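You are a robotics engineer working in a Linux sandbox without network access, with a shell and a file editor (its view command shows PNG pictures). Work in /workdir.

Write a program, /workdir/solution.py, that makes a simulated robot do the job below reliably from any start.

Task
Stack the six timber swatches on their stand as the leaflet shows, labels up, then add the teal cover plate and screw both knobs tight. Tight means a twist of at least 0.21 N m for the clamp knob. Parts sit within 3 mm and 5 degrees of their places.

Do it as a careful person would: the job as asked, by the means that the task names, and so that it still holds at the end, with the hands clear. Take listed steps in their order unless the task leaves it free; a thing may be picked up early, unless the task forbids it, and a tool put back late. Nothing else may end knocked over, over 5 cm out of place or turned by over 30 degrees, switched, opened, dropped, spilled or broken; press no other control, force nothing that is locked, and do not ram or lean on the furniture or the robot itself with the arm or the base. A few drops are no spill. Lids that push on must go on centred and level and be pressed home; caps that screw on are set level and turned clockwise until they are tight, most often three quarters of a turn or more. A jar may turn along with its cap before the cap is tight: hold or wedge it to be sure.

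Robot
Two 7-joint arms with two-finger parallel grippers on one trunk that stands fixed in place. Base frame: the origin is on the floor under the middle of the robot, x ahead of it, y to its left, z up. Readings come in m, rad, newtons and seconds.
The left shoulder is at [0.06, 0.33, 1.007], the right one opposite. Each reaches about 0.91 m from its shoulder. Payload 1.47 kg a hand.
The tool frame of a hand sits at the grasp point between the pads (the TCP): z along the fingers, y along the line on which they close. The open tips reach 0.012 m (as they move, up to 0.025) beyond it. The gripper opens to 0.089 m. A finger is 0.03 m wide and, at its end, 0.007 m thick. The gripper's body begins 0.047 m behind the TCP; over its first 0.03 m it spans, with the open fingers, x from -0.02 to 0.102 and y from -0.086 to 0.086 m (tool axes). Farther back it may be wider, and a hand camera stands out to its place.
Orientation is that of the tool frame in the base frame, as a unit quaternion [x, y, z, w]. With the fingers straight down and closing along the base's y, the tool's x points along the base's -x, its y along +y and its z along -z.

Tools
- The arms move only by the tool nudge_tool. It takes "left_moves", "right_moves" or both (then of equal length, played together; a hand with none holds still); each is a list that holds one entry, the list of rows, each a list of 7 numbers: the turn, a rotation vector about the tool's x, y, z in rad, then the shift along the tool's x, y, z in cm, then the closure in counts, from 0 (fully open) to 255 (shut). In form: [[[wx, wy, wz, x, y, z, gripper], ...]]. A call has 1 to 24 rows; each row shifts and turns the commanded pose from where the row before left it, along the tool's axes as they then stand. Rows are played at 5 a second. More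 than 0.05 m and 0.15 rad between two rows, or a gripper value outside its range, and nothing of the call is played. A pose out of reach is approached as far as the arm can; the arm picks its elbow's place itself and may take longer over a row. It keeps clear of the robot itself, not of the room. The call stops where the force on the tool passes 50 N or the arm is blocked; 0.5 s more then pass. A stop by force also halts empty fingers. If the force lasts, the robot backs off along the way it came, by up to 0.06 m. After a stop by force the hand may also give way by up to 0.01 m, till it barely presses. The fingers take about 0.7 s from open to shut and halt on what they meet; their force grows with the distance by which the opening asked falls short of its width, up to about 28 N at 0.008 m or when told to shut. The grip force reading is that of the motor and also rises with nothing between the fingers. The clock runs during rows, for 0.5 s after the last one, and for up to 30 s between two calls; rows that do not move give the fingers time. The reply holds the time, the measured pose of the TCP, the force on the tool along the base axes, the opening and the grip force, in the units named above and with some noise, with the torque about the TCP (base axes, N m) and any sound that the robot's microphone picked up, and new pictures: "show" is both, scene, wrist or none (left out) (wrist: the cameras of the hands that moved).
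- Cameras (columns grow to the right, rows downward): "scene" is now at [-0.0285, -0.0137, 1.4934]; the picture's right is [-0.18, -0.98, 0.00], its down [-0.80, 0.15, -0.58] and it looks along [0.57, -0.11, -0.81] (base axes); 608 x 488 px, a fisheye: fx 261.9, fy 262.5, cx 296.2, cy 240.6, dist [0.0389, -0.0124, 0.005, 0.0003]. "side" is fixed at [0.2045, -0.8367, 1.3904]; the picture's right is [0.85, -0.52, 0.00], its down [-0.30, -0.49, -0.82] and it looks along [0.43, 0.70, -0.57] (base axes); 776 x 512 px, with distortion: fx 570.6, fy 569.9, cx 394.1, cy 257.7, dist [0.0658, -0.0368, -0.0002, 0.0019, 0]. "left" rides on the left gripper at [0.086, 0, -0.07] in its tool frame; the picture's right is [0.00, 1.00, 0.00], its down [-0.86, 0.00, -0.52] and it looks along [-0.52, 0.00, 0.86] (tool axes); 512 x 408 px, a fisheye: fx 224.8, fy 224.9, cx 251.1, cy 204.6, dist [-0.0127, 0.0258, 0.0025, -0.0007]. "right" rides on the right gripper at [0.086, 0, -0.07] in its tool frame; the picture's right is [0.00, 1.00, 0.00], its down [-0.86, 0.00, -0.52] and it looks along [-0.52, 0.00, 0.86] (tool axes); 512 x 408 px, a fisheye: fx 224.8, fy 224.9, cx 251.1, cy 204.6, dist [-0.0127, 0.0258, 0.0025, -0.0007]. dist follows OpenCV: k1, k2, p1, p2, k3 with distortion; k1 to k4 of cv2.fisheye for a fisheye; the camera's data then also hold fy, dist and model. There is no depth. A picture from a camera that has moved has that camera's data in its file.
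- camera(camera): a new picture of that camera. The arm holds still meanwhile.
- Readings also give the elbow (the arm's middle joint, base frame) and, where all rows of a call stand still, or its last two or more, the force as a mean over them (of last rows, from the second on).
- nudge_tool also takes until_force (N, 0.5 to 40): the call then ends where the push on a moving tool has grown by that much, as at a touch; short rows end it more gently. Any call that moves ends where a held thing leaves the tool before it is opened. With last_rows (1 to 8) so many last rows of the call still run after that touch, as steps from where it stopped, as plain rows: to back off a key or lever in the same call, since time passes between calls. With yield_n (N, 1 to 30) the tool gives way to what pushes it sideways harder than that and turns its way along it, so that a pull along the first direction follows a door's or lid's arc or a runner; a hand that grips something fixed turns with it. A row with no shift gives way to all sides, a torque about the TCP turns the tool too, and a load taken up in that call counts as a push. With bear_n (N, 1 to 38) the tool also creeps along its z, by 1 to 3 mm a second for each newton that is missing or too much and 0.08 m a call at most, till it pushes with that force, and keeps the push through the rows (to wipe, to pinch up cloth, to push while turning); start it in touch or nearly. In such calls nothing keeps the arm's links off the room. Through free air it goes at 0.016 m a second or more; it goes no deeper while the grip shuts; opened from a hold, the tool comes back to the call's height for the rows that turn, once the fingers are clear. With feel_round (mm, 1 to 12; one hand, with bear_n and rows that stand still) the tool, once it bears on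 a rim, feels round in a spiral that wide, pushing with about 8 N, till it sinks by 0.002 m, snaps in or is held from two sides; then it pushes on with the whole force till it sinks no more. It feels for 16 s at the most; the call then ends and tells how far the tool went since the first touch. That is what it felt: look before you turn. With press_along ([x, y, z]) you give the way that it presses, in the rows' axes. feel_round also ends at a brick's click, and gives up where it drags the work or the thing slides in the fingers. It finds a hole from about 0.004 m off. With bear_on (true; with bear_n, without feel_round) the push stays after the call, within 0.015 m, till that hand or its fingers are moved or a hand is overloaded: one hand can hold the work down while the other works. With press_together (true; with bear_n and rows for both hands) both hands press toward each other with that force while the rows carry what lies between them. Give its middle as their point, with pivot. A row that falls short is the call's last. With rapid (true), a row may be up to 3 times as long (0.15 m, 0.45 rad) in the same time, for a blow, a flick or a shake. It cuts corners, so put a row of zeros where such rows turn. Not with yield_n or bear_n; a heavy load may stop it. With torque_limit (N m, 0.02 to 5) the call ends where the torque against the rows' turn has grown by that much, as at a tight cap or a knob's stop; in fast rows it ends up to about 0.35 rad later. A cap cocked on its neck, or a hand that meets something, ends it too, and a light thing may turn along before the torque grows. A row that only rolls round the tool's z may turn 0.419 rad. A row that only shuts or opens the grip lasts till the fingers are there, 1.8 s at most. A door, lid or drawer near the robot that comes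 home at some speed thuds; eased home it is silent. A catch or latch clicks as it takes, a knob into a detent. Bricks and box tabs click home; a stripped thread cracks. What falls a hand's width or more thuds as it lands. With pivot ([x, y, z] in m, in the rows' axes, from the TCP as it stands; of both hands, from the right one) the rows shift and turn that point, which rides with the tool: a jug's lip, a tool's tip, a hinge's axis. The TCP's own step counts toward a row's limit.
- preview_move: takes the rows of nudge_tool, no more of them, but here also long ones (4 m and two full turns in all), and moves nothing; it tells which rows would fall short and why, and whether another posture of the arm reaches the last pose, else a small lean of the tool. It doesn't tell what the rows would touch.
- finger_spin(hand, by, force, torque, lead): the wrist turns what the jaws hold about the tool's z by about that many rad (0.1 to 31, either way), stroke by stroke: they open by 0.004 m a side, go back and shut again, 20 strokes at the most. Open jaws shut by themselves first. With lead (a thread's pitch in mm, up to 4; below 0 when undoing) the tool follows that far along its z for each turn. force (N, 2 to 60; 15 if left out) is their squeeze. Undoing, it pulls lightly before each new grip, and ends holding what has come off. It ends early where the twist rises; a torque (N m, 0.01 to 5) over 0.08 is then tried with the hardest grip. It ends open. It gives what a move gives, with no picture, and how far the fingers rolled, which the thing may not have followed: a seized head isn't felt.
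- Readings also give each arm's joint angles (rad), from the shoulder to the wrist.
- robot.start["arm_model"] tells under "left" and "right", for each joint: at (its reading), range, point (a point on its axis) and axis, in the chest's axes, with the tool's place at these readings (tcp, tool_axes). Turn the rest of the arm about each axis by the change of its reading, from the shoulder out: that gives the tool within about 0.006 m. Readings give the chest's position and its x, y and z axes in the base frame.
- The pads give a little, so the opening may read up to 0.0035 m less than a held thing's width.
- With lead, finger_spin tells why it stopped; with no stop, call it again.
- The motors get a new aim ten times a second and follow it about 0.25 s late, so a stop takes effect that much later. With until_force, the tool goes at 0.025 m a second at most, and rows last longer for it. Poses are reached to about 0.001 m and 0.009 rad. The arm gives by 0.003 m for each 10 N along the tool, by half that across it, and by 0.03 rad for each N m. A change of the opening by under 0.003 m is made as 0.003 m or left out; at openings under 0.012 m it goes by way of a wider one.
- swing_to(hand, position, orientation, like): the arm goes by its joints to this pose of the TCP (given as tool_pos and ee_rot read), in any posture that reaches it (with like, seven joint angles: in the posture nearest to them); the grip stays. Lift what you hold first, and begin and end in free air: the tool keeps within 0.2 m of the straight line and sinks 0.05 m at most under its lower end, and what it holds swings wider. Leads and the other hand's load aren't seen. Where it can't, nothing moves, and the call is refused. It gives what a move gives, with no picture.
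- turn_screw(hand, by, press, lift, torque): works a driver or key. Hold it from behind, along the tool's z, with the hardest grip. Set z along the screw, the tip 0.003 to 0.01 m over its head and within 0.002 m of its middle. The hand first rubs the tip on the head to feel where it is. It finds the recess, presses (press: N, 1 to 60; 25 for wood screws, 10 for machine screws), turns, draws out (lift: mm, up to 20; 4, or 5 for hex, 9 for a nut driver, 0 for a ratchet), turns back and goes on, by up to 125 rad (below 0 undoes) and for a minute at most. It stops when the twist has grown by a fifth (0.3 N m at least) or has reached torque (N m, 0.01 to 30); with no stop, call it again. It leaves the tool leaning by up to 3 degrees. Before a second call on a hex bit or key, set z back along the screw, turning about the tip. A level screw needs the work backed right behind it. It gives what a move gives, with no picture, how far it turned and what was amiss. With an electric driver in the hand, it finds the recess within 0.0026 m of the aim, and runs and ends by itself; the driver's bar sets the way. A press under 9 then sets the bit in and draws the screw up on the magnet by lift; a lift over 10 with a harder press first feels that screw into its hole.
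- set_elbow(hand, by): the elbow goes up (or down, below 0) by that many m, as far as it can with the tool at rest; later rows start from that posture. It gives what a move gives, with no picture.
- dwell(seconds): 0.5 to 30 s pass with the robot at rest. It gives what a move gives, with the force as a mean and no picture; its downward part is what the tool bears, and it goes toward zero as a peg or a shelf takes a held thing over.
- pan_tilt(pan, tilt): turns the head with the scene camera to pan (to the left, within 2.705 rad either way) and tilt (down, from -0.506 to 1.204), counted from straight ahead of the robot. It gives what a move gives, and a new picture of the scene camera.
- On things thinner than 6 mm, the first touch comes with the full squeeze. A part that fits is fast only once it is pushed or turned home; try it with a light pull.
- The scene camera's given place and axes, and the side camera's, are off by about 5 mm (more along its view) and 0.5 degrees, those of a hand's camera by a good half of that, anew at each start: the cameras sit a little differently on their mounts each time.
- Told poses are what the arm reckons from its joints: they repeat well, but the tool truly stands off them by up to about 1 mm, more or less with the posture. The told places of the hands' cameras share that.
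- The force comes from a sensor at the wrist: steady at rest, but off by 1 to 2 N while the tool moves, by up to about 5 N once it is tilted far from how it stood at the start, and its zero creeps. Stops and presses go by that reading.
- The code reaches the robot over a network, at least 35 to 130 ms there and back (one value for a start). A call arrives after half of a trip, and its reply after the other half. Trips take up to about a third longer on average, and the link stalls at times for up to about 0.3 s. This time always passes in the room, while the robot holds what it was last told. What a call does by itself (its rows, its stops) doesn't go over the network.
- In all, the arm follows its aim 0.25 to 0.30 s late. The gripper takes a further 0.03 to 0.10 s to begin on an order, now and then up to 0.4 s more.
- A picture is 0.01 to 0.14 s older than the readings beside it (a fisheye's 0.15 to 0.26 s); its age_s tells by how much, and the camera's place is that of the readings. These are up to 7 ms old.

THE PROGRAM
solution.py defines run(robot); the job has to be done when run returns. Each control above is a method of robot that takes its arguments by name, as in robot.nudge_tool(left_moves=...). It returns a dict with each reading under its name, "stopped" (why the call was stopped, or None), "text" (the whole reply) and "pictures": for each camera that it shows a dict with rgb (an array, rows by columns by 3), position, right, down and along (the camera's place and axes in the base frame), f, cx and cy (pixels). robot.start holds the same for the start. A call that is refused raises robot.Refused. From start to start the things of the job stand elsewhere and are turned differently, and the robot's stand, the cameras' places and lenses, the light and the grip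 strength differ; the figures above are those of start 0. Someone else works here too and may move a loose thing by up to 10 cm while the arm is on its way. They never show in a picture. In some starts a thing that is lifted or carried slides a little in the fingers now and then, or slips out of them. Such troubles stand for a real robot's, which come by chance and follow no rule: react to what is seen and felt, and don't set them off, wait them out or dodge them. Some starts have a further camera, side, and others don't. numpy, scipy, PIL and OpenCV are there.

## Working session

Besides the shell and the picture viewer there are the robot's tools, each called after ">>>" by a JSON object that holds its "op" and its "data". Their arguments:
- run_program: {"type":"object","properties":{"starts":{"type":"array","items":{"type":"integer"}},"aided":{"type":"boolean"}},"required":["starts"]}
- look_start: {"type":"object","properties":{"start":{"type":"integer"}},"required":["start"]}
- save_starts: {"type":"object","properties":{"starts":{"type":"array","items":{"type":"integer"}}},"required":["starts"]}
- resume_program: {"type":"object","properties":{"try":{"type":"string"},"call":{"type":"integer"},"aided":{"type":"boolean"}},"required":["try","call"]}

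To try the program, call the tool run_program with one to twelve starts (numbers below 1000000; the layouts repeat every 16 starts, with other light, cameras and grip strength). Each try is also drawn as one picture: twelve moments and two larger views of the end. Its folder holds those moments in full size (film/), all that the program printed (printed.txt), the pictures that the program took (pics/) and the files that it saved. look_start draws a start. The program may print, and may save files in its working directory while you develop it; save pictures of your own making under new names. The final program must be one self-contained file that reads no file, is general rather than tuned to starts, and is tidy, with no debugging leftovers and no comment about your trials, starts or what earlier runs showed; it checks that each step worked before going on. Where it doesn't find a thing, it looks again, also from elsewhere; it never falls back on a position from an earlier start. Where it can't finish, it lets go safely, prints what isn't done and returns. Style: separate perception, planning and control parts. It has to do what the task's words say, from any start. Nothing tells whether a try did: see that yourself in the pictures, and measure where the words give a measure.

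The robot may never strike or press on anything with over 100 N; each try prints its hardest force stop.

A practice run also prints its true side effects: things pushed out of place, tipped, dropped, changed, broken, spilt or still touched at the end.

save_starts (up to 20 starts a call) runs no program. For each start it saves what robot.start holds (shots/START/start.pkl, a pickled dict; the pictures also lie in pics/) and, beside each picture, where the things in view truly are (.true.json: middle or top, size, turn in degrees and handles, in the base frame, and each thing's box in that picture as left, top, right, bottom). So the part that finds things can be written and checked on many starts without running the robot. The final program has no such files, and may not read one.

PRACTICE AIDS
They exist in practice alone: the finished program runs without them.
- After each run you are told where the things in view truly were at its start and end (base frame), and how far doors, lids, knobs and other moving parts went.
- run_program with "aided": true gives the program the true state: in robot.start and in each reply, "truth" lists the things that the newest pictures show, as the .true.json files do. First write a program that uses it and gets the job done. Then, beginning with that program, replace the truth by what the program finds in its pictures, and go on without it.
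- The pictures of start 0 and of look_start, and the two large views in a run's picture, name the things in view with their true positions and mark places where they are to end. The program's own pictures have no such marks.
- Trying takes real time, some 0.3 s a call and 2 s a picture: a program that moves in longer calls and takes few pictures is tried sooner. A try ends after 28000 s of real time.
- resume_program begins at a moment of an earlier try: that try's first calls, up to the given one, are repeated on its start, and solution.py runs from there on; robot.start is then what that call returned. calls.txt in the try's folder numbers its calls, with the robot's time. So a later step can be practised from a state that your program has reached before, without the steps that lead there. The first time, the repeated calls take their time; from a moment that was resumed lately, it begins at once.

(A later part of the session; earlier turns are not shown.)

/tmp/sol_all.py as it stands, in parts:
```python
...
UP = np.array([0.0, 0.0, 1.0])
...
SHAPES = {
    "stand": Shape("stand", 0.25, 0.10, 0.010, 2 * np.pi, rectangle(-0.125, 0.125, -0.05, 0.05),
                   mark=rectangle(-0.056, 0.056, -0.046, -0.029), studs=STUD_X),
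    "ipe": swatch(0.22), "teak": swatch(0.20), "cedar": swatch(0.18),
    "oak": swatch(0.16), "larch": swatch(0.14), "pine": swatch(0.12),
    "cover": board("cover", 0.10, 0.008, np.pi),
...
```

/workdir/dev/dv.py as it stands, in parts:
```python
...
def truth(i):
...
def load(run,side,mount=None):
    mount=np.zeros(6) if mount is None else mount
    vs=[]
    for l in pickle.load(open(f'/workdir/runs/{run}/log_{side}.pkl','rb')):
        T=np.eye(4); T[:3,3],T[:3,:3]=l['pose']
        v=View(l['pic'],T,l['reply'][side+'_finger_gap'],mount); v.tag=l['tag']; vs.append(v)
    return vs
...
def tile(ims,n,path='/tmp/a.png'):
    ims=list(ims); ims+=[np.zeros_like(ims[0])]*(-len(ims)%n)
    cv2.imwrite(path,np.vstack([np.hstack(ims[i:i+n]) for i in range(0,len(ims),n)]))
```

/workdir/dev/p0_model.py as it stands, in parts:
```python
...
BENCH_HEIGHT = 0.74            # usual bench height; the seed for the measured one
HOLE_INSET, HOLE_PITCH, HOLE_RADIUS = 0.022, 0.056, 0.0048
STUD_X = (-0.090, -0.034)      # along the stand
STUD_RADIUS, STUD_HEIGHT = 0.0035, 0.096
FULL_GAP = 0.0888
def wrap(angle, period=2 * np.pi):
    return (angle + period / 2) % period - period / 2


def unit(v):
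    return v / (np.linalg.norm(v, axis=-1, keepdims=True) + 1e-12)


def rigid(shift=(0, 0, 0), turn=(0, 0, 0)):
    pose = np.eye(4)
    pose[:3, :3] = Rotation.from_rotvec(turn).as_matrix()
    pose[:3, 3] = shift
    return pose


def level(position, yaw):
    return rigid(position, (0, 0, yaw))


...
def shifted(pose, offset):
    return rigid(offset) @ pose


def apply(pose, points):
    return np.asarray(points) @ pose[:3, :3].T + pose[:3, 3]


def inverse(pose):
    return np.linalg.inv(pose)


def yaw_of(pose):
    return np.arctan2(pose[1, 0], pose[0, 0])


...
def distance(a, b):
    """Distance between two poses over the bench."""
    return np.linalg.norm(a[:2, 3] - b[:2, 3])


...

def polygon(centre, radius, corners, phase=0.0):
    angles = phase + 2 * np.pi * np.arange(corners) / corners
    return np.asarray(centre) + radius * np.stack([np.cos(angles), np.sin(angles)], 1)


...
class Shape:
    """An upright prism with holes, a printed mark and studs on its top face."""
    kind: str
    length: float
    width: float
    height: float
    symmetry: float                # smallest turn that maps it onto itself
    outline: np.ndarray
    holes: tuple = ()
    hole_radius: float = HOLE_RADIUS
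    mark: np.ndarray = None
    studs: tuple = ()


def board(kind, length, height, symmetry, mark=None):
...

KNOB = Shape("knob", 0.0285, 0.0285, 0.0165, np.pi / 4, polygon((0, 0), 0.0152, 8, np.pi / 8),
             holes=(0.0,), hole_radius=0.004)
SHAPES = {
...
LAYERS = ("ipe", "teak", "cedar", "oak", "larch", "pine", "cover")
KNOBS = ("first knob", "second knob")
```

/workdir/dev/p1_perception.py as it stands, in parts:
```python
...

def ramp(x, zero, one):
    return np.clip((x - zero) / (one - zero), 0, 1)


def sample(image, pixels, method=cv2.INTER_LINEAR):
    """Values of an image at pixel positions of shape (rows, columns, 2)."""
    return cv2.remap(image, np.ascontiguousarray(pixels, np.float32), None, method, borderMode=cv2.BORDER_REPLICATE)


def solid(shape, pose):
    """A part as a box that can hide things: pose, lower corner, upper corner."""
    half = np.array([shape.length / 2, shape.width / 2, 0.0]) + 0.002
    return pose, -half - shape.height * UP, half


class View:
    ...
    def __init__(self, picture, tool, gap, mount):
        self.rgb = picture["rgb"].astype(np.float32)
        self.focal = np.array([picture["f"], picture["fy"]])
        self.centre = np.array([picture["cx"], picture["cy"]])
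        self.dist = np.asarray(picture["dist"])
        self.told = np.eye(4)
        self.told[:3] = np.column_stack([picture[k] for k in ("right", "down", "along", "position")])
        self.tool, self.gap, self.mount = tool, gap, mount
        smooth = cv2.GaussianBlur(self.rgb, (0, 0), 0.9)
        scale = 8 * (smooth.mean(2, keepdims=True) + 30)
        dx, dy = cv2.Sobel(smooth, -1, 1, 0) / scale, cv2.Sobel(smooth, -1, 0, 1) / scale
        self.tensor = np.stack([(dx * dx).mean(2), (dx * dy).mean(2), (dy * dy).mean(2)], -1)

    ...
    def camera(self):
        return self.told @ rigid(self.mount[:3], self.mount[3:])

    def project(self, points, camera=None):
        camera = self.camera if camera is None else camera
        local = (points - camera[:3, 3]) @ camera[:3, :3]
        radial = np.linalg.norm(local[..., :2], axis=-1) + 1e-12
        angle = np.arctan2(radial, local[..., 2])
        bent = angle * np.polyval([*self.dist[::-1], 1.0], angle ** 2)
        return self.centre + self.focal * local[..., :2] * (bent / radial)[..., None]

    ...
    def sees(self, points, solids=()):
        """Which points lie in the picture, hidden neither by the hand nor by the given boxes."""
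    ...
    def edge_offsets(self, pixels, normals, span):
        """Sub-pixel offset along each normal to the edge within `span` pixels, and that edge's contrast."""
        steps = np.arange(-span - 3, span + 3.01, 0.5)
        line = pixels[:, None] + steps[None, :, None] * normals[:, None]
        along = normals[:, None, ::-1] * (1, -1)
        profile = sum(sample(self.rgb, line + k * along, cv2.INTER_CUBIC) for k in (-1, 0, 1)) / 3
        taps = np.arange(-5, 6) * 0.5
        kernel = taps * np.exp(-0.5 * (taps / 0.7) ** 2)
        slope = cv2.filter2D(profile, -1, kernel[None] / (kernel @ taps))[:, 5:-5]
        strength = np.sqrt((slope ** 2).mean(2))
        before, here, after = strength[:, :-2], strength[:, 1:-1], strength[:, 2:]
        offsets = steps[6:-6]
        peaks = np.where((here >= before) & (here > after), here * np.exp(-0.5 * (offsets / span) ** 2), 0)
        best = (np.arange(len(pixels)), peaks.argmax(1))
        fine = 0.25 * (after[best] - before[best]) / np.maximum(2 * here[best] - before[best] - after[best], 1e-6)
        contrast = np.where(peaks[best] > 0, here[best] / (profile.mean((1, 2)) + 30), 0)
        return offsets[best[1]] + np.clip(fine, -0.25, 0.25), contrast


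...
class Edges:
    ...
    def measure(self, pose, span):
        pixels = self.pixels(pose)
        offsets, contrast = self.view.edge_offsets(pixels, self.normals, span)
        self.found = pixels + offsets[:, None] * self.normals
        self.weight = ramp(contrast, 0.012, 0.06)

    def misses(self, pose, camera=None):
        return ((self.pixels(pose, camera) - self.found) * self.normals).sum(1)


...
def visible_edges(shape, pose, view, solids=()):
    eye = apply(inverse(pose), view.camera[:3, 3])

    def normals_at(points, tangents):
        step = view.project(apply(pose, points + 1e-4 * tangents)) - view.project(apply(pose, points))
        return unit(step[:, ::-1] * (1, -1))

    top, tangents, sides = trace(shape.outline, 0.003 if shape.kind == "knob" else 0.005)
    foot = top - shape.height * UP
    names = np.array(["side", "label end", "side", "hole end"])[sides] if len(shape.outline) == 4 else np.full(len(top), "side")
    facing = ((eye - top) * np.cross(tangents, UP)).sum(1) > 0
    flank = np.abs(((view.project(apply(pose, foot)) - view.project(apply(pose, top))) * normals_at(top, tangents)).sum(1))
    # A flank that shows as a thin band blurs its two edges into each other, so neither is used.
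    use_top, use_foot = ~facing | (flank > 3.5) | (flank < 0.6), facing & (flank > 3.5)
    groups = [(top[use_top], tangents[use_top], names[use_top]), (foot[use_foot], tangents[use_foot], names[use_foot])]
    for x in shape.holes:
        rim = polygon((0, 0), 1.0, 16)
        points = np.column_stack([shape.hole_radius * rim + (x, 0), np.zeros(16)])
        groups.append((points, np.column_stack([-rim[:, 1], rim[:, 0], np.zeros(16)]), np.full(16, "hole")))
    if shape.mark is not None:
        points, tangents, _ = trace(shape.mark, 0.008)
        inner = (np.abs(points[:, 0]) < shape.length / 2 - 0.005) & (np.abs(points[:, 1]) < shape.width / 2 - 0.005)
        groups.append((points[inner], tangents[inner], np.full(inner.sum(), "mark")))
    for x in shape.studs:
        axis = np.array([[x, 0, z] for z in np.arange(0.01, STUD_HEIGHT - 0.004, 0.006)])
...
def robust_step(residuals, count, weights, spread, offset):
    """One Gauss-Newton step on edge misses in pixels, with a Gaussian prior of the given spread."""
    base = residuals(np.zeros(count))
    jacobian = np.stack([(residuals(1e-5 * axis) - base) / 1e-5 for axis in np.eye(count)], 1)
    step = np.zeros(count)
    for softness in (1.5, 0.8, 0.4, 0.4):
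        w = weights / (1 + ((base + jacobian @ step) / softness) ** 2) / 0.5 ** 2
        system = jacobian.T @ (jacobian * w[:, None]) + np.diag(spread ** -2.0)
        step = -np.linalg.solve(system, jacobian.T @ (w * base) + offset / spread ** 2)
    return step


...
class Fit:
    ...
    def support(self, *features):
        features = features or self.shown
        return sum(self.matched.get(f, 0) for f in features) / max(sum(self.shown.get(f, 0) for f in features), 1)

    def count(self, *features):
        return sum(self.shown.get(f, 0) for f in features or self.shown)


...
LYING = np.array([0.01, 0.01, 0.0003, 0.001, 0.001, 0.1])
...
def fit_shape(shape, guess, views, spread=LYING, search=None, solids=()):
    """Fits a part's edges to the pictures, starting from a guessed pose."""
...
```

View /tmp/a.png

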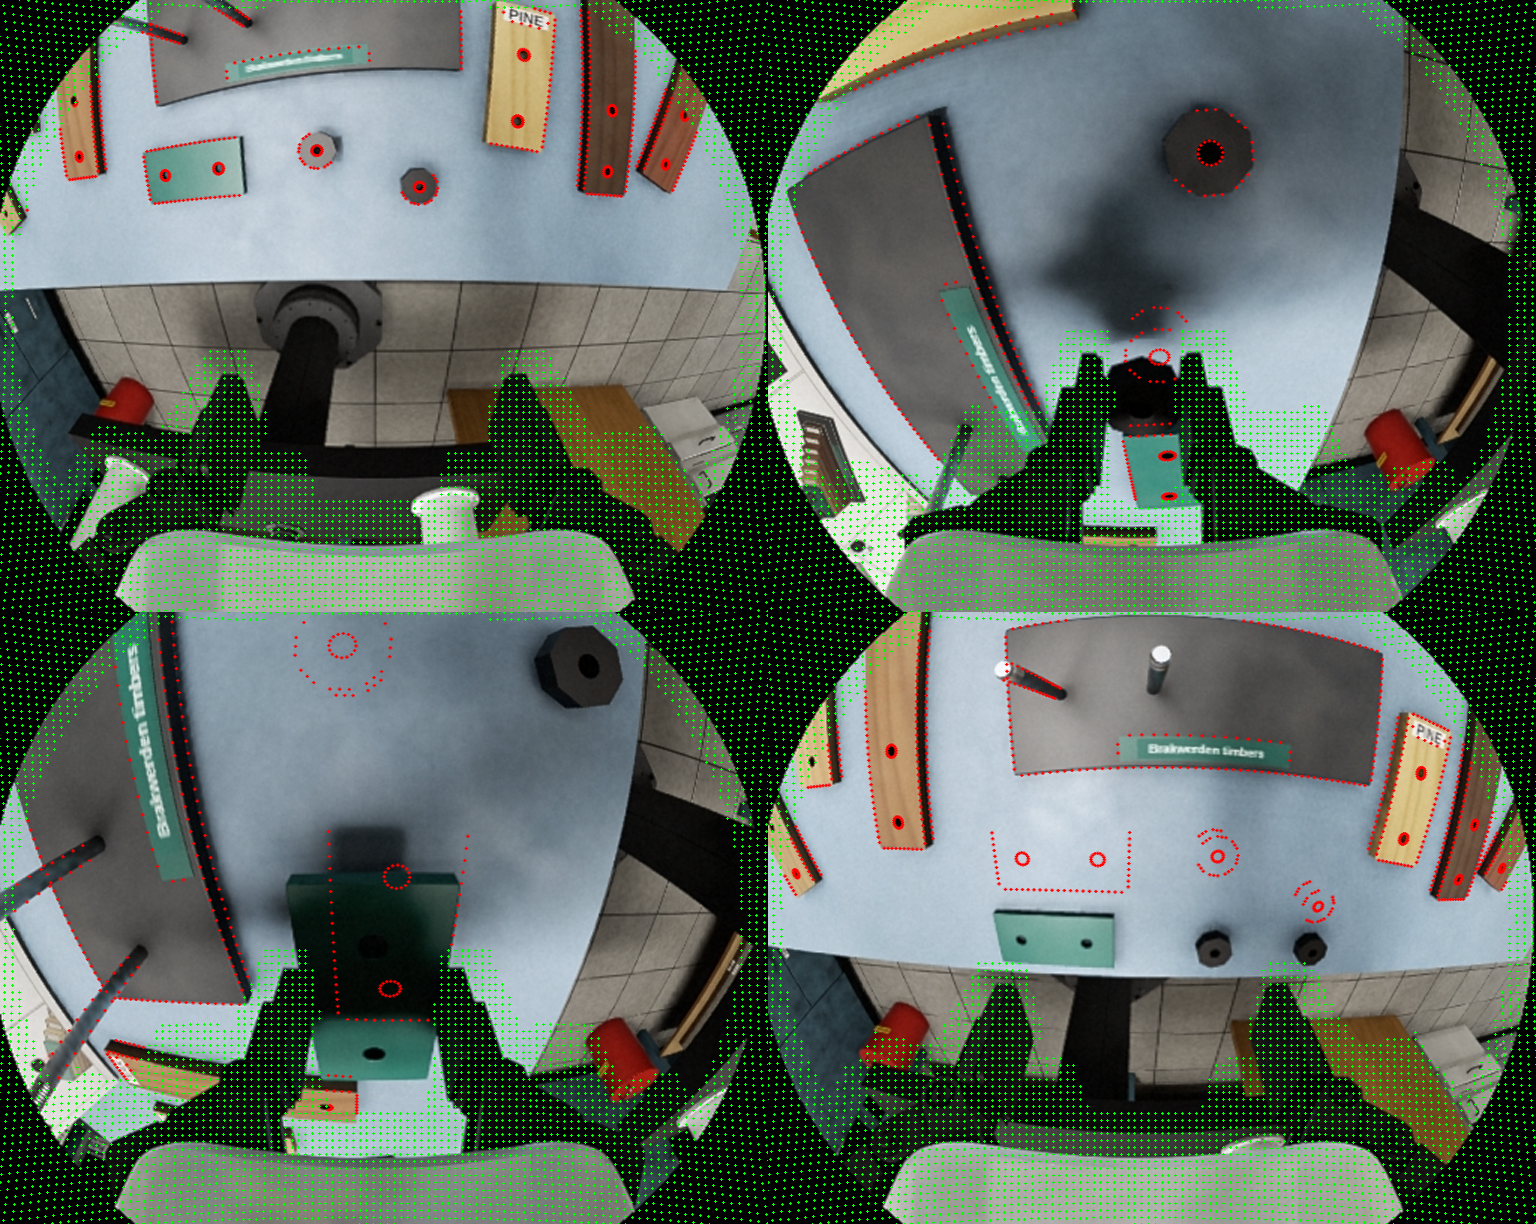

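```bash
cd /workdir/dev && cat > p2_calib.py <<'EOF'
def calibrate(views, poses, bench, bench_spread):
    """Adjusts a hand camera's mount, the bench height and the parts' places until all views agree.

    Updates the views' mount and `poses` in place and returns the bench height.
    """
    mount, names, seed = views[0].mount, list(poses), bench
    jitter = np.zeros((len(views), 3))     # each told hand position is a little off
    spread = np.concatenate([[0.003] * 3, [0.006] * 3, [bench_spread], [0.01, 0.01, 0.1] * len(names),
                             np.full(jitter.size, 0.0003)])

    def unpack(step):
        moves, wobble = np.split(step[7:], [3 * len(names)])
        placed = {name: level(poses[name][:3, 3] + (dx, dy, step[6]), yaw_of(poses[name]) + turn)
                  for name, (dx, dy, turn) in zip(names, moves.reshape(-1, 3))}
        return mount + step[:6], placed, jitter + wobble.reshape(-1, 3)

    def residuals(step):
        new_mount, placed, wobble = unpack(step)
        cameras = [shifted(view.told @ rigid(new_mount[:3], new_mount[3:]), w) for view, w in zip(views, wobble)]
        return np.concatenate([edges.misses(placed[name], cameras[i]) for i, name, edges in matches])

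    for search in ({0: 0.009, 1: 0.009, 5: 0.04}, {0: 0.003, 1: 0.003, 5: 0.02}):
        matches = []
        for i, view in enumerate(views):
            for name in names:
                fit = fit_shape(SHAPES[name], poses[name], [view], LYING * (1, 1, 8, 1, 1, 1), search)
                if fit.count() >= 30 and fit.support() > 0.7:
                    edges = visible_edges(SHAPES[name], fit.pose, view)
                    edges.measure(fit.pose, 1.5)
                    matches.append((i, name, edges))
        if not matches:
            break
        weights = np.concatenate([edges.weight for _, _, edges in matches]) / 4
        for _ in range(2):
            offset = np.concatenate([mount, [bench - seed], np.zeros(3 * len(names)), jitter.ravel()])
            step = robust_step(residuals, len(spread), weights, spread, offset)
            mount[:], placed, jitter = unpack(step)
            poses.update(placed)
            bench += step[6]
    calibrate.dbg = jitter, residuals(0 * step), matches
    return bench


EOF
sed -i 's/for softness in (1.5, 0.8, 0.4, 0.4):/for softness in (6.0, 2.0, 0.8, 0.4, 0.4):/' p1_perception.py
cat > t3.py <<'EOF'
from dv import *
import time, collections
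acc=collections.defaultdict(list)
for s in (0,2,3,4,5,6,9,10,11,12):
  for side in ('right','left'):
    vs=load(f'004_start{s}',side); T=truth(s); P={n:T[n].copy() for n in T}
    t0=time.time(); b=calibrate(vs[:5],P,.74,.005)
    jit,res,m=calibrate.dbg
    e=np.array([(P[n]-T[n])[:2,3] for n in set(x[1] for x in m)])*1000
    print(s,side,'mount',(vs[0].mount*1000).round(1),'bench',round(b,4),'jit',(np.abs(jit).max()*1000).round(2),'med',np.median(np.abs(res)).round(3),len(m),'err',e.mean(0).round(1),e.std(0).round(1),round(time.time()-t0,1))
    if side=='right':
      for i,n,ed in m:
        cam=shifted(vs[i].camera,jit[i]); miss=-ed.misses(P[n],cam)
        for j in range(len(miss)):
            if ed.weight[j]<.8 or abs(miss[j])>1.5: continue
            p=ed.points[j]; f=str(ed.feature[j]); sh=SHAPES[n]
            if f=='hole': c=min(sh.holes,key=lambda x:abs(x-p[0])); d=unit(p-[c,0,0]); key=f
            elif f=='stud': c=min(sh.studs,key=lambda x:abs(x-p[0])); d=unit((p-[c,0,0])*[1,1,0]); key=f+str(c)+('hi' if p[2]>.075 else 'lo')
            elif f=='mark':
                k=np.argmin([abs(p[0]-sh.mark[0,0]),abs(p[0]-sh.mark[2,0]),abs(p[1]-sh.mark[0,1]),abs(p[1]-sh.mark[2,1])]); d=np.array([[-1,0,0],[1,0,0],[0,-1,0],[0,1,0]][k],float); key=f+str(k)
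            else:
                d=np.array([np.sign(p[0]),0,0]) if 'end' in f else (np.array([0,np.sign(p[1]),0]) if sh.kind!='knob' else unit(p*[1,1,0])); key=f+(' foot' if p[2]<0 else '')
            pr=lambda q: ed.view.project(apply(P[n],q),cam)@ed.normals[j]
            rate=[(pr(p+1e-4*w)-pr(p))/.1 for w in (d,UP,np.array([1.,0,0]),np.array([0,1.,0]))]
            acc[(sh.kind,key)].append([miss[j],*rate])
for k in sorted(acc):
    a=np.array(acc[k]); cols=[1,3,4] if k[1][:4] in('hole','stud') and 'end' not in k[1] else [1]
    if k[1][:4]!='stud' and 'foot' not in k[1] and k[1][:4]!='mark': cols=cols+[2]
    print(k,len(a),'out,(dx,dy),(dz) mm',np.linalg.lstsq(a[:,cols],a[:,0],rcond=None)[0].round(2))
EOF
python3 t3.py
```

```text
0 right mount [ 0.6 -4.3 -2.3 -2.9  5.4  3.3] bench 0.7405 jit 0.3 med 0.246 40 err [ 0.1 -0.6] [0.3 0.9] 1.5
0 left mount [-1.2  2.6  1.  -2.  -2.8  0.3] bench 0.7399 jit 0.22 med 0.214 15 err [-1.4 -1.3] [1.1 1.1] 0.7
2 right mount [ 1.3 -1.1 -9.8 -3.  -6.1  0.9] bench 0.7407 jit 0.53 med 0.216 40 err [ 0.2 -0.1] [0.5 0.3] 1.5
2 left mount [-0.1  2.   7.8 -2.8  3.1  0.6] bench 0.7406 jit 0.24 med 0.203 16 err [-0.3 -0.3] [0.7 1.2] 0.7
3 right mount [ 0.6 -1.9 -2.8 -3.9  1.8 -4. ] bench 0.7393 jit 0.4 med 0.364 39 err [ 0.4 -0.3] [0.4 0.6] 1.6
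3 left mount [-1.   0.1 -5.  -3.  -0.9  0.1] bench 0.7388 jit 0.18 med 0.2 16 err [ 0.6 -0.4] [0.4 0.9] 0.7
4 right mount [-2.4 -1.  -4.6  0.3  5.6 -0.7] bench 0.74 jit 0.67 med 0.224 39 err [ 0.7 -0.4] [0.6 0.3] 1.6
4 left mount [-0.4  1.   4.5  1.1 -1.7  2.9] bench 0.7402 jit 0.2 med 0.205 15 err [ 0.2 -0.4] [0.6 1. ] 0.6
5 right mount [ 1.3  2.6  0.2 -1.4 -1.1  4.9] bench 0.7402 jit 0.5 med 0.271 43 err [ 0.3 -0.2] [0.3 0.4] 1.6
5 left mount [-0.1  0.9  0.9 -2.4  1.2  2.7] bench 0.7398 jit 0.27 med 0.234 16 err [-1.6 -2. ] [1.  1.3] 0.7
6 right mount [ -2.4  -3.   -1.6 -10.    1.8   0.5] bench 0.7407 jit 0.53 med 0.228 41 err [ 0.4 -0.3] [0.5 0.3] 1.5
6 left mount [ 0.7 -1.3 -2.3  0.6 -6.9 -2.7] bench 0.739 jit 0.19 med 0.232 15 err [ 1.2 -1.2] [0.6 1.1] 0.6
9 right mount [-0.7 -1.1 -5.1 -5.5 -0.8  0.4] bench 0.7399 jit 0.32 med 0.219 40 err [-0.6  0.2] [0.3 1.1] 1.5
9 left mount [ 0.2  2.  -3.9 -7.7  1.  -2.6] bench 0.7388 jit 0.3 med 0.188 16 err [ 1.9 -0.4] [0.5 1. ] 0.7
10 right mount [ 0.  -0.7 -0.2  0.2 -1.3  3.8] bench 0.7388 jit 0.4 med 0.279 39 err [-0.6 -1.2] [0.3 1.1] 1.5
10 left mount [1.8 2.  6.4 1.6 0.5 3.3] bench 0.7416 jit 0.31 med 0.237 16 err [-1.4 -0.1] [1. 1.] 0.7
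11 right mount [ 2.3  0.8 -1.5 -2.4  2.6 -5.7] bench 0.7409 jit 0.59 med 0.242 42 err [1.7 1.4] [0.6 0.9] 1.5
11 left mount [ 0.8 -1.2 -0.6  1.   1.4  1.7] bench 0.7408 jit 0.15 med 0.214 15 err [ 0.7 -1.8] [0.6 1.1] 0.7
12 right mount [-0.5 -0.5 -0.7 -3.5  3.5  2.4] bench 0.7411 jit 0.33 med 0.31 40 err [0.4 0.3] [0.3 0.4] 1.6
12 left mount [-0.6  0.9 -6.  -6.8  2.9  1. ] bench 0.739 jit 0.17 med 0.212 17 err [ 0.9 -0.5] [0.5 0.8] 0.7
('cover', 'hole') 1482 out,(dx,dy),(dz) mm [-0.15 -0.17 -0.06 -0.42]
('cover', 'hole end') 363 out,(dx,dy),(dz) mm [ 0.8  -1.31]
('cover', 'label end') 244 out,(dx,dy),(dz) mm [-0.14 -0.77]
('cover', 'label end foot') 80 out,(dx,dy),(dz) mm [-0.19]
('cover', 'side') 1220 out,(dx,dy),(dz) mm [ 0.04 -0.49]
('cover', 'side foot') 49 out,(dx,dy),(dz) mm [-0.44]
('knob', 'hole') 1530 out,(dx,dy),(dz) mm [-0.06 -0.   -0.04 -0.02]
('knob', 'side') 1958 out,(dx,dy),(dz) mm [ 0.07 -0.4 ]
('knob', 'side foot') 249 out,(dx,dy),(dz) mm [-1.09]
('stand', 'hole end') 945 out,(dx,dy),(dz) mm [-0.21  1.48]
('stand', 'label end') 648 out,(dx,dy),(dz) mm [0.51 0.78]
('stand', 'mark0') 81 out,(dx,dy),(dz) mm [0.01]
('stand', 'mark1') 62 out,(dx,dy),(dz) mm [-0.16]
('stand', 'mark3') 491 out,(dx,dy),(dz) mm [-0.15]
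('stand', 'side') 2983 out,(dx,dy),(dz) mm [0.28 0.36]
('stand', 'side foot') 364 out,(dx,dy),(dz) mm [-0.83]
('stand', 'stud-0.034hi') 199 out,(dx,dy),(dz) mm [ 0.1  -0.06 -0.08]
('stand', 'stud-0.034lo') 984 out,(dx,dy),(dz) mm [ 0.22  0.14 -0.38]
('stand', 'stud-0.09hi') 184 out,(dx,dy),(dz) mm [ 0.21 -0.05 -0.17]
('stand', 'stud-0.09lo') 951 out,(dx,dy),(dz) mm [ 0.07  0.15 -0.24]
('swatch', 'hole') 5655 out,(dx,dy),(dz) mm [-0.58  0.19 -0.01 -0.08]
('swatch', 'hole end') 1123 out,(dx,dy),(dz) mm [-0.09 -1.04]
('swatch', 'hole end foot') 26 out,(dx,dy),(dz) mm [-0.89]
('swatch', 'label end') 903 out,(dx,dy),(dz) mm [ 0.48 -2.68]
('swatch', 'mark0') 543 out,(dx,dy),(dz) mm [0.4]
('swatch', 'mark2') 129 out,(dx,dy),(dz) mm [0.56]
('swatch', 'mark3') 136 out,(dx,dy),(dz) mm [0.16]
('swatch', 'side') 10063 out,(dx,dy),(dz) mm [-0.04 -0.34]
('swatch', 'side foot') 4929 out,(dx,dy),(dz) mm [-0.57]
```

```bash
cd /workdir/dev && for g in 1.6 2.2; do echo gamma $g; sed "s/^acc=/_i=View.__init__\ndef _n(s,*a):\n    _i(s,*a); s.raw=s.rgb; s.rgb=(255*(s.rgb\/255)**$g*1.5).astype(np.float32)\nView.__init__=_n\nacc=/; s/for side in ('right','left')/for side in ('right',)/" t3.py > /tmp/t3g.py; PYTHONPATH=. python3 /tmp/t3g.py | awk '/mount/{printf "%s ", $0 ~ /med/ ? gensub(/.*med ([0-9.]+).*/,"\\1",1) : ""; next} {print}' 2>/dev/null | grep -v "mark\|cover" | cut -c1-110 || true; done; python3 -c "
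from dv import *
vs=load('003_start0','right')
ims=[cv2.resize(vs[i].rgb[y:y+100,x:x+130,::-1].astype(np.uint8),None,fx=4,fy=4,interpolation=cv2.INTER_CUBIC) for i,x,y in ((13,270,220),(13,110,250),(9,0,260))]
tile(ims,3)"
```

```text
gamma 1.6
gamma 2.2Traceback (most recent call last):
  File "/tmp/t3g.py", line 1, in <module>
    from dv import *
  File "/workdir/dev/dv.py", line 4, in <module>
    exec(compile(src,'/tmp/sol_all.py','exec'))
    ~~~~^^^^^^^^^^^^^^^^^^^^^^^^^^^^^^^^^^^^^^^
  File "/tmp/sol_all.py", line 11, in <module>
    import cv2
ModuleNotFoundError: No module named 'cv2'
Traceback (most recent call last):
  File "/tmp/t3g.py", line 1, in <module>
    from dv import *
  File "/workdir/dev/dv.py", line 4, in <module>
    exec(compile(src,'/tmp/sol_all.py','exec'))
    ~~~~^^^^^^^^^^^^^^^^^^^^^^^^^^^^^^^^^^^^^^^
  File "/tmp/sol_all.py", line 11, in <module>
    import cv2
ModuleNotFoundError: No module named 'cv2'
```

View /tmp/a.png

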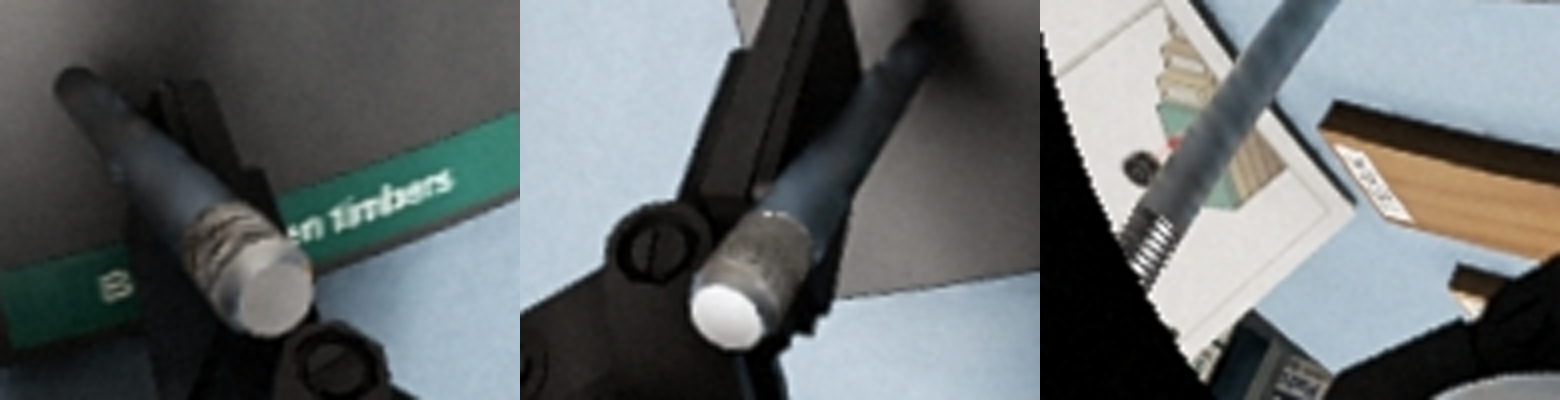

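```bash
cd /workdir/dev && for g in 1.6 2.2; do echo gamma $g; sed "s/^acc=/_i=View.__init__\ndef _n(s,*a):\n    _i(s,*a); s.raw=s.rgb; s.rgb=(255*(s.rgb\/255)**$g*1.5).astype(np.float32)\nView.__init__=_n\nacc=/; s/for side in ('right','left')/for side in ('right',)/" t3.py > t3g.py; python3 t3g.py > /tmp/o.txt; grep -o "med [0-9.]*" /tmp/o.txt | tr '\n' ' '; echo; grep -v "mount\|mark\|cover" /tmp/o.txt | sed 's/out,(dx,dy),(dz) mm//' | cut -c1-110; done
```

```text
gamma 1.6
med 0.195 med 0.18 med 0.241 med 0.191 med 0.201 med 0.186 med 0.191 med 0.203 med 0.195 med 0.214 
('knob', 'hole') 1541  [ 0.19  0.02 -0.01 -0.04]
('knob', 'side') 1959  [ 0.09 -0.15]
('knob', 'side foot') 341  [-1.14]
('stand', 'hole end') 950  [-0.25  1.53]
('stand', 'label end') 652  [0.4  0.91]
('stand', 'side') 2986  [0.23 0.47]
('stand', 'side foot') 364  [-0.5]
('stand', 'stud-0.034hi') 204  [ 0.14 -0.01 -0.15]
('stand', 'stud-0.034lo') 1000  [ 0.31  0.12 -0.37]
('stand', 'stud-0.09hi') 186  [ 0.23  0.02 -0.16]
('stand', 'stud-0.09lo') 960  [ 0.16  0.2  -0.27]
('swatch', 'hole') 5697  [-0.33  0.14 -0.04 -0.15]
('swatch', 'hole end') 1132  [-0.05 -0.98]
('swatch', 'hole end foot') 27  [-0.39]
('swatch', 'label end') 881  [ 0.28 -2.3 ]
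('swatch', 'side') 10155  [-0.11 -0.2 ]
('swatch', 'side foot') 4927  [-0.17]
gamma 2.2
med 0.185 med 0.175 med 0.193 med 0.195 med 0.188 med 0.176 med 0.191 med 0.183 med 0.19 med 0.183 
('knob', 'hole') 1459  [ 0.33  0.04  0.02 -0.05]
('knob', 'side') 1890  [0.11 0.02]
('knob', 'side foot') 380  [-1.]
('stand', 'hole end') 923  [-0.35  1.69]
('stand', 'label end') 660  [0.25 1.06]
('stand', 'side') 2995  [0.18 0.57]
('stand', 'side foot') 364  [-0.27]
('stand', 'stud-0.034hi') 207  [ 0.16  0.02 -0.15]
('stand', 'stud-0.034lo') 1003  [ 0.37  0.09 -0.37]
('stand', 'stud-0.09hi') 183  [ 0.26  0.06 -0.15]
('stand', 'stud-0.09lo') 959  [ 0.23  0.21 -0.28]
('swatch', 'hole') 5725  [-0.14  0.12 -0.07 -0.19]
('swatch', 'hole end') 1141  [-0.04 -0.97]
('swatch', 'hole end foot') 28  [-0.01]
('swatch', 'label end') 890  [ 0.09 -1.9 ]
('swatch', 'side') 10136  [-0.19 -0.06]
('swatch', 'side foot') 4900  [0.08]
```

```bash
cd /workdir/dev && python3 - <<'EOF'
import re
s=open('p0_model.py').read()
s=s.replace("0.022, 0.056, 0.0048","0.022, 0.056, 0.0047").replace("0.0035, 0.096","0.0039, 0.096")
s=s.replace("holes=(0.0,), hole_radius=0.004)","holes=(0.0,), hole_radius=0.0043, undercut=0.0012)")
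s=s.replace("    studs: tuple = ()\n","    studs: tuple = ()\n    undercut: float = 0.0          # the flanks end this far above the foot\n")
s=s.replace("polygon((0, 0), 0.0152, 8, np.pi / 8)","polygon(0.0153, 8, np.pi / 8)")
s=s.replace("def polygon(centre, radius, corners, phase=0.0):","def polygon(radius, corners, phase=0.0):").replace("return np.asarray(centre) + radius * np.stack","return radius * np.stack")
s=s.replace('''KNOBS = ("first knob", "second knob")
''','''KNOBS = ("first knob", "second knob")


def seat(name):
    """Where a part belongs, in the stand's frame."""
    if name in KNOBS:
        return rigid((STUD_X[KNOBS.index(name)], 0, seat("cover")[2, 3] + KNOB.height))
    top = sum(SHAPES[layer].height for layer in LAYERS[:LAYERS.index(name) + 1])
    return rigid((STUD_X[0] - SHAPES[name].holes[0], 0, top))
''')
open('p0_model.py','w').write(s)
s=open('p1_perception.py').read()
s=s.replace("rim = polygon((0, 0), 1.0, 16)","rim = polygon(1.0, 16)").replace("foot = top - shape.height * UP","foot = top - (shape.height - shape.undercut) * UP")
s=s.replace('''        self.focal =''','''        self.light = (self.rgb / 255) ** GAMMA     # the lens blurs light, so edges are located in linear light
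        self.focal =''')
s=s.replace("profile = sum(sample(self.rgb,","profile = sum(sample(self.light,")
s=s.replace('''        contrast = np.where(peaks[best] > 0, here[best] / (profile.mean((1, 2)) + 30), 0)
''','''        mean = np.maximum(profile.mean((1, 2)), 1e-4)
        contrast = (peaks[best] > 0) * here[best] / (GAMMA * mean * (1 + 30 / (255 * mean ** (1 / GAMMA))))
''').replace("after[best], 1e-6)","after[best], 1e-9)")
s=s.replace("def ramp(x","GAMMA = 2.2\n\n\ndef ramp(x")
open('p1_perception.py','w').write(s)
EOF
cat > p3_find.py <<'EOF'
def is_convincing(shape, fit):
    """Whether a fit shows this very part: its outline, its holes or studs and, on a swatch, its length."""
    if fit.count() < 20 or fit.support() < 0.65:
        return False
    if shape.kind == "stand":
        return fit.count("stud", "mark") >= 8 and fit.support("stud", "mark") > 0.55
    if shape.kind == "knob":
        return fit.count("side") >= 8 and fit.support("side") > 0.7
    if fit.count("hole") < 12 or fit.support("hole") < 0.55:
        return False
    return shape.kind == "cover" or (fit.count("label end", "mark") >= 4 and fit.support("label end", "mark") > 0.55)


# ---- Finding parts by colour on a plan of the bench ----

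class BenchPlan:
    """Views merged into a plan from above that tells for each cell how much it looks like each material."""
    CELL = 0.003

    def __init__(self, views, height):
        self.height = height
        self.cells = np.stack(np.meshgrid(np.arange(0.38, 0.98, self.CELL), np.arange(-0.85, 0.65, self.CELL), [height],
                                          indexing="ij"), -1)[:, :, 0]
        total, weights = 0, 1e-6
        for view in views:
            seen = view.sees(self.cells)
            weight = seen * unit(view.camera[:3, 3] - self.cells)[..., 2] ** 6
            colours = sample(cv2.GaussianBlur(view.rgb, (0, 0), 0.8), view.project(self.cells))
            total, weights = total + weight[..., None] * self.classify(colours, seen), weights + weight
        shares = (total / weights[..., None]).astype(np.float32)
        self.share = dict(zip(("bench", "swatch", "cover", "stand"), np.moveaxis(shares, -1, 0)))
        self.share["knob"] = self.share["stand"]

    @staticmethod
    def classify(colours, seen):
        """Colour ratios are taken relative to the pale blue bench top, which cancels the colour cast."""
        red, green, blue = np.moveaxis(np.log(colours + 6), -1, 0)
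        blueness, greenness = blue - red, green - (red + blue) / 2
        bright = seen & (blue > np.percentile(blue[seen], 50))
        top = bright & (blueness >= np.percentile(blueness[bright], 60))
        blueness, greenness, lightness = (x - np.median(x[top]) for x in (blueness, greenness, green))
        teal = ramp(greenness, 0.025, 0.06) * ramp(blueness, -0.3, -0.2)
        wood = ramp(blueness, -0.3, -0.42)
        grey = ramp(blueness, -0.08, -0.14) * (1 - wood) * (1 - teal) * ramp(lightness, 0.1, 0.0)
        bench = ramp(blueness, -0.14, -0.08) * (1 - teal) * ramp(lightness, -1.2, -0.8)
        return np.stack([bench, wood, teal, grey], -1)

    def bench_outline(self):
        """Corners of the bench top, anticlockwise."""
        mask = cv2.morphologyEx((self.share["bench"] > 0.6).astype(np.uint8), cv2.MORPH_OPEN, np.ones((5, 5), np.uint8))
        _, labels, stats, _ = cv2.connectedComponentsWithStats(mask)
        top = self.cells[labels == 1 + stats[1:, cv2.CC_STAT_AREA].argmax()]
        return cv2.convexHull(top[:, :2].astype(np.float32))[:, 0].astype(float)

    def candidates(self, shape, taken, count):
        """Likely poses of a shape, best first, away from the parts in `taken`."""
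        material = self.share[shape.kind].copy()
        for other, pose in taken:
            local = np.abs(apply(inverse(pose), self.cells))
            material[(local[..., 0] < other.length / 2 + 0.003) & (local[..., 1] < other.width / 2 + 0.003)] = 0
        reach = int(np.hypot(shape.length, shape.width) / 2 / self.CELL) + 5
        offsets = np.moveaxis(np.mgrid[-reach:reach + 1, -reach:reach + 1], 0, -1) * self.CELL
        yaws = np.arange(0, min(shape.symmetry, np.pi), np.radians(15 if shape.kind == "knob" else 5))
        responses = []
        for yaw in yaws:
            beyond = np.abs(offsets @ level((0, 0, 0), yaw)[:2, :2]) - (shape.length / 2, shape.width / 2)
            inside, rim = beyond.max(-1) < 0, (beyond.max(-1) > 0.003) & (beyond.max(-1) < 0.012)
            ends = rim & (beyond[..., 1] < 0)
            kernel = inside / inside.sum() - 0.5 * rim / rim.sum() - 0.3 * ends / ends.sum()
            responses.append(cv2.filter2D(material, -1, kernel, borderType=cv2.BORDER_CONSTANT))
        best, best_yaw = np.max(responses, 0), yaws[np.argmax(responses, 0)]
        for _ in range(count):
            cell = np.unravel_index(best.argmax(), best.shape)
            if best[cell] < 0.25:
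                return
            yield self.cells[cell][:2], best_yaw[cell]
            best[np.linalg.norm(self.cells - self.cells[cell], axis=-1) < 0.03] = 0


class Scene:
    """What is known of the bench: the poses of the loose parts and of the stand, and what is stacked."""

    def __init__(self):
        self.bench = BENCH_HEIGHT
        self.outline = None
        self.poses = {}
        self.stacked = []

    def solids(self, but=()):
        """Boxes of everything that lies about or is stacked."""
        poses = dict(self.poses)
        if "stand" in poses:
            poses.update({name: poses["stand"] @ seat(name) for name in self.stacked})
        return [solid(SHAPES[name], pose) for name, pose in poses.items() if name not in but]

    def refit(self, name, views, guess, reach=0.008, hidden=()):
        spread = LYING * (1, 1, 5, 1, 1, 1)
        solids = [*self.solids(but=(name,)), *hidden]
        turn = 0.3 if SHAPES[name].kind == "knob" else 0.06
        return fit_shape(SHAPES[name], guess, views, spread, {0: reach, 1: reach, 5: turn}, solids)

    def find(self, names, views):
        """Searches the views for parts whose places are not known, and enters those that are found."""
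        plan = BenchPlan(views, self.bench + 0.011)
        if self.outline is None:
            self.outline = plan.bench_outline()
        for name in names:
            shape = SHAPES[name]
            taken = [(SHAPES[other], pose) for other, pose in self.poses.items()]
            best = None
            for place, yaw in plan.candidates(shape, taken, 4):
                for end in (0, np.pi) if shape.symmetry > np.pi else (0,):
                    guess = level((*place, self.bench + shape.height), yaw + end)
                    fit = self.best_in_one_view(name, views, guess)
                    if fit and (best is None or fit.support() > best.support()):
                        best = fit
            if best:
                self.poses[name] = best.pose

    def best_in_one_view(self, name, views, guess):
        """The convincing fit from the nearest view that gives one."""
        for view in sorted(views, key=lambda v: np.linalg.norm(v.camera[:3, 3] - guess[:3, 3]))[:2]:
            fit = self.refit(name, [view], guess, 0.015)
            if is_convincing(SHAPES[name], fit):
                return fit
        return None


EOF
cat > t4.py <<'EOF'
from dv import *
import time
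for s in (0,2,3,4,5,6,9,10,11,12):
    R=load(f'004_start{s}','right'); L=load(f'004_start{s}','left'); T=truth(s)
    sc=Scene(); t0=time.time(); sc.find(list(SHAPES),R[:2]+L[:1]); out=[]
    for n in SHAPES:
        if n not in sc.poses: out.append(n+' MISSING'); continue
        t=min([T[k] for k in T if SHAPES[k] is SHAPES[n]],key=lambda t:distance(t,sc.poses[n]))
        out.append('%s %.0f/%.0f'%(n[:4],distance(t,sc.poses[n])*1000,np.degrees(wrap(yaw_of(t)-yaw_of(sc.poses[n]),SHAPES[n].symmetry))))
    print(s,round(time.time()-t0,1),' '.join(out),sc.outline.min(0),sc.outline.max(0))
EOF
python3 t4.py
```

```text
0 3.6 stan 4/-0 ipe 4/0 teak MISSING ceda 4/-0 oak 6/-0 larch MISSING pine 4/-0 cove 4/0 firs 4/-13 seco 4/-20 [ 0.509 -0.697] [0.962 0.476]
2 3.6 stan 2/-0 ipe 2/0 teak 4/-0 ceda 1/-0 oak 6/0 larc 6/0 pine 2/-0 cover MISSING firs 2/18 seco 2/-3 [ 0.515 -0.697] [0.962 0.491]
3 3.6 stan 1/0 ipe 1/0 teak 1/-0 cedar MISSING oak 2/-0 larc 1/-0 pine 0/-0 cove 1/-0 firs 1/-17 seco 1/-15 [ 0.515 -0.7  ] [0.965 0.473]
4 3.6 stan 1/0 ipe 1/0 teak 2/-0 ceda 1/0 oak 2/-0 larch MISSING pine 1/-0 cove 1/-0 firs 1/11 seco 2/20 [ 0.515 -0.697] [0.962 0.482]
5 3.6 stan 3/-0 ipe 4/-1 teak 1/0 ceda 4/-1 oak MISSING larc 3/-0 pine 4/-0 cover MISSING firs 4/-4 seco 4/22 [ 0.515 -0.697] [0.965 0.479]
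6 3.6 stan 2/0 ipe 1/0 teak 2/0 cedar MISSING oak 1/-1 larc 709/-15 pine 1/0 cove 2/-1 firs 2/-17 seco 2/-11 [ 0.515 -0.703] [0.965 0.473]
9 3.6 stan 1/-1 ipe 1/0 teak 6/0 ceda 1/0 oak 6/-0 larch MISSING pine 2/-0 cover MISSING firs 0/-22 seco 1/17 [ 0.515 -0.697] [0.968 0.476]
10 3.7 stan 1/-1 ipe 1/-0 teak 2/-0 ceda 3/-0 oak 7/-0 larch MISSING pine 2/-0 cover MISSING firs 1/-18 seco 1/18 [ 0.512 -0.697] [0.965 0.491]
11 3.6 stan 5/0 ipe 4/0 teak 1/-0 ceda 3/1 oak 2/0 larc 1/-0 pine 5/-0 cove 4/-0 firs 5/-20 seco 6/-4 [ 0.512 -0.7  ] [0.968 0.482]
12 3.7 stan 2/-0 ipe 2/0 teak 3/0 ceda 1/0 oak 3/-0 larc 3/-0 pine 2/-0 cove 2/0 firs 1/-19 seco 2/8 [ 0.512 -0.7  ] [0.965 0.476]
```

```bash
cd /workdir/dev && cat > t5.py <<'EOF'
from dv import *
def show(f): return {k:(int(f.shown[k]),round(float(f.support(k)),2)) for k in map(str,f.shown)}
for s,n in ((0,'teak'),(0,'larch'),(2,'cover'),(3,'cedar'),(4,'larch'),(5,'oak'),(5,'cover'),(6,'cedar'),(9,'larch'),(9,'cover'),(10,'larch'),(10,'cover')):
    R=load(f'004_start{s}','right'); L=load(f'004_start{s}','left'); T=truth(s); vs=R[:2]+L[:1]
    sc=Scene(); v=min(vs,key=lambda v: np.linalg.norm(v.camera[:3,3]-T[n][:3,3]))
    f=sc.refit(n,[v],T[n],.015); print(s,n,is_convincing(SHAPES[n],f),show(f))
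    pl=BenchPlan(vs,.751); print('    ',[(np.round((p-T[n][:2,3])*1000).astype(int).tolist(),round(np.degrees(wrap(y-yaw_of(T[n]),np.pi)))) for p,y in pl.candidates(SHAPES[n],[],6)])
EOF
python3 t5.py
```

```text
0 teak True {'side': (40, 1.0), 'label end': (10, 0.3), 'mark': (6, 1.0), 'hole': (32, 1.0)}
     [([-1, -1], 0), ([-31, -484], 10), ([-28, -583], -10), ([-61, 191], 25), ([-91, 182], 25), ([-1, -481], 10)]
0 larch False {'side': (56, 0.98), 'label end': (10, 0.1), 'mark': (6, 1.0), 'hole': (32, 1.0)}
     [([-99, 97], 26), ([0, -2], 1), ([-78, -671], -9), ([-66, -92], 1), ([-96, -581], 11), ([-18, -98], 1)]
2 cover True {'side': (40, 0.79), 'label end': (10, 1.0), 'hole end': (10, 1.0), 'hole': (32, 0.75)}
     [([-177, 644], -4), ([-177, 428], -4), ([-120, 392], -79), ([-153, 395], 86), ([192, 626], -24), ([-153, 668], -89)]
3 cedar True {'side': (36, 1.0), 'label end': (10, 0.3), 'mark': (6, 1.0), 'hole': (32, 1.0)}
     [([-5, 2], -1), ([-32, 611], -1), ([-107, 806], 24), ([-8, 128], -1), ([22, 128], -1), ([1, 704], -6)]
4 larch False {'side': (56, 1.0), 'hole end': (10, 0.9), 'hole': (32, 1.0), 'label end': (10, 0.2), 'mark': (6, 1.0)}
     [([12, 99], 4), ([0, 0], -1), ([3, -123], 4), ([15, -717], -21), ([-15, -510], -16), ([48, -114], 4)]
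5 oak False {'side': (32, 1.0), 'hole end': (10, 1.0), 'hole': (32, 1.0), 'label end': (10, 0.2), 'mark': (6, 1.0)}
     [([65, -745], -11), ([2, -1], -1), ([44, -214], -1), ([95, -115], -1), ([11, -664], -6), ([77, -208], -1)]
5 cover True {'side': (40, 0.49), 'label end': (10, 1.0), 'hole end': (10, 1.0), 'hole': (32, 0.97)}
     [([-198, 431], 9), ([-171, 407], -86), ([186, 629], -1), ([-198, 638], -1), ([3, 2], -1), ([-141, 404], -86)]
6 cedar False {'side': (36, 1.0), 'label end': (10, 0.2), 'mark': (6, 1.0), 'hole': (32, 0.94)}
     [([-1, -1], -2), ([-103, 611], -7), ([-25, 794], -2), ([-52, 122], -7), ([-22, 122], -7), ([-82, 698], -17)]
9 larch False {'side': (56, 1.0), 'label end': (10, 0.2), 'mark': (6, 1.0), 'hole': (32, 1.0)}
     [([29, 101], 35), ([-1, -4], 0), ([-73, -691], 15), ([-52, -574], -5), ([-94, -91], 10), ([8, -493], 0)]
9 cover True {'side': (40, 0.66), 'label end': (10, 0.8), 'hole end': (10, 1.0), 'hole': (32, 1.0)}
     [([-186, 430], -2), ([-129, 397], -82), ([-159, 400], 83), ([-186, 649], -2), ([204, 631], -7), ([219, 604], -47)]
10 larch False {'side': (56, 0.96), 'hole end': (10, 1.0), 'hole': (32, 1.0), 'label end': (10, 0.2), 'mark': (6, 1.0)}
     [([7, 132], -28), ([1, 3], -3), ([106, -669], -13), ([-38, -465], 7), ([-20, -84], 7), ([-50, -555], -3)]
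10 cover True {'side': (40, 0.68), 'label end': (10, 0.9), 'hole end': (10, 1.0), 'hole': (32, 0.97)}
     [([-186, 436], 13), ([-186, 655], 8), ([-159, 415], -72), ([201, 643], 8), ([-162, 679], -77), ([-129, 412], -72)]
```

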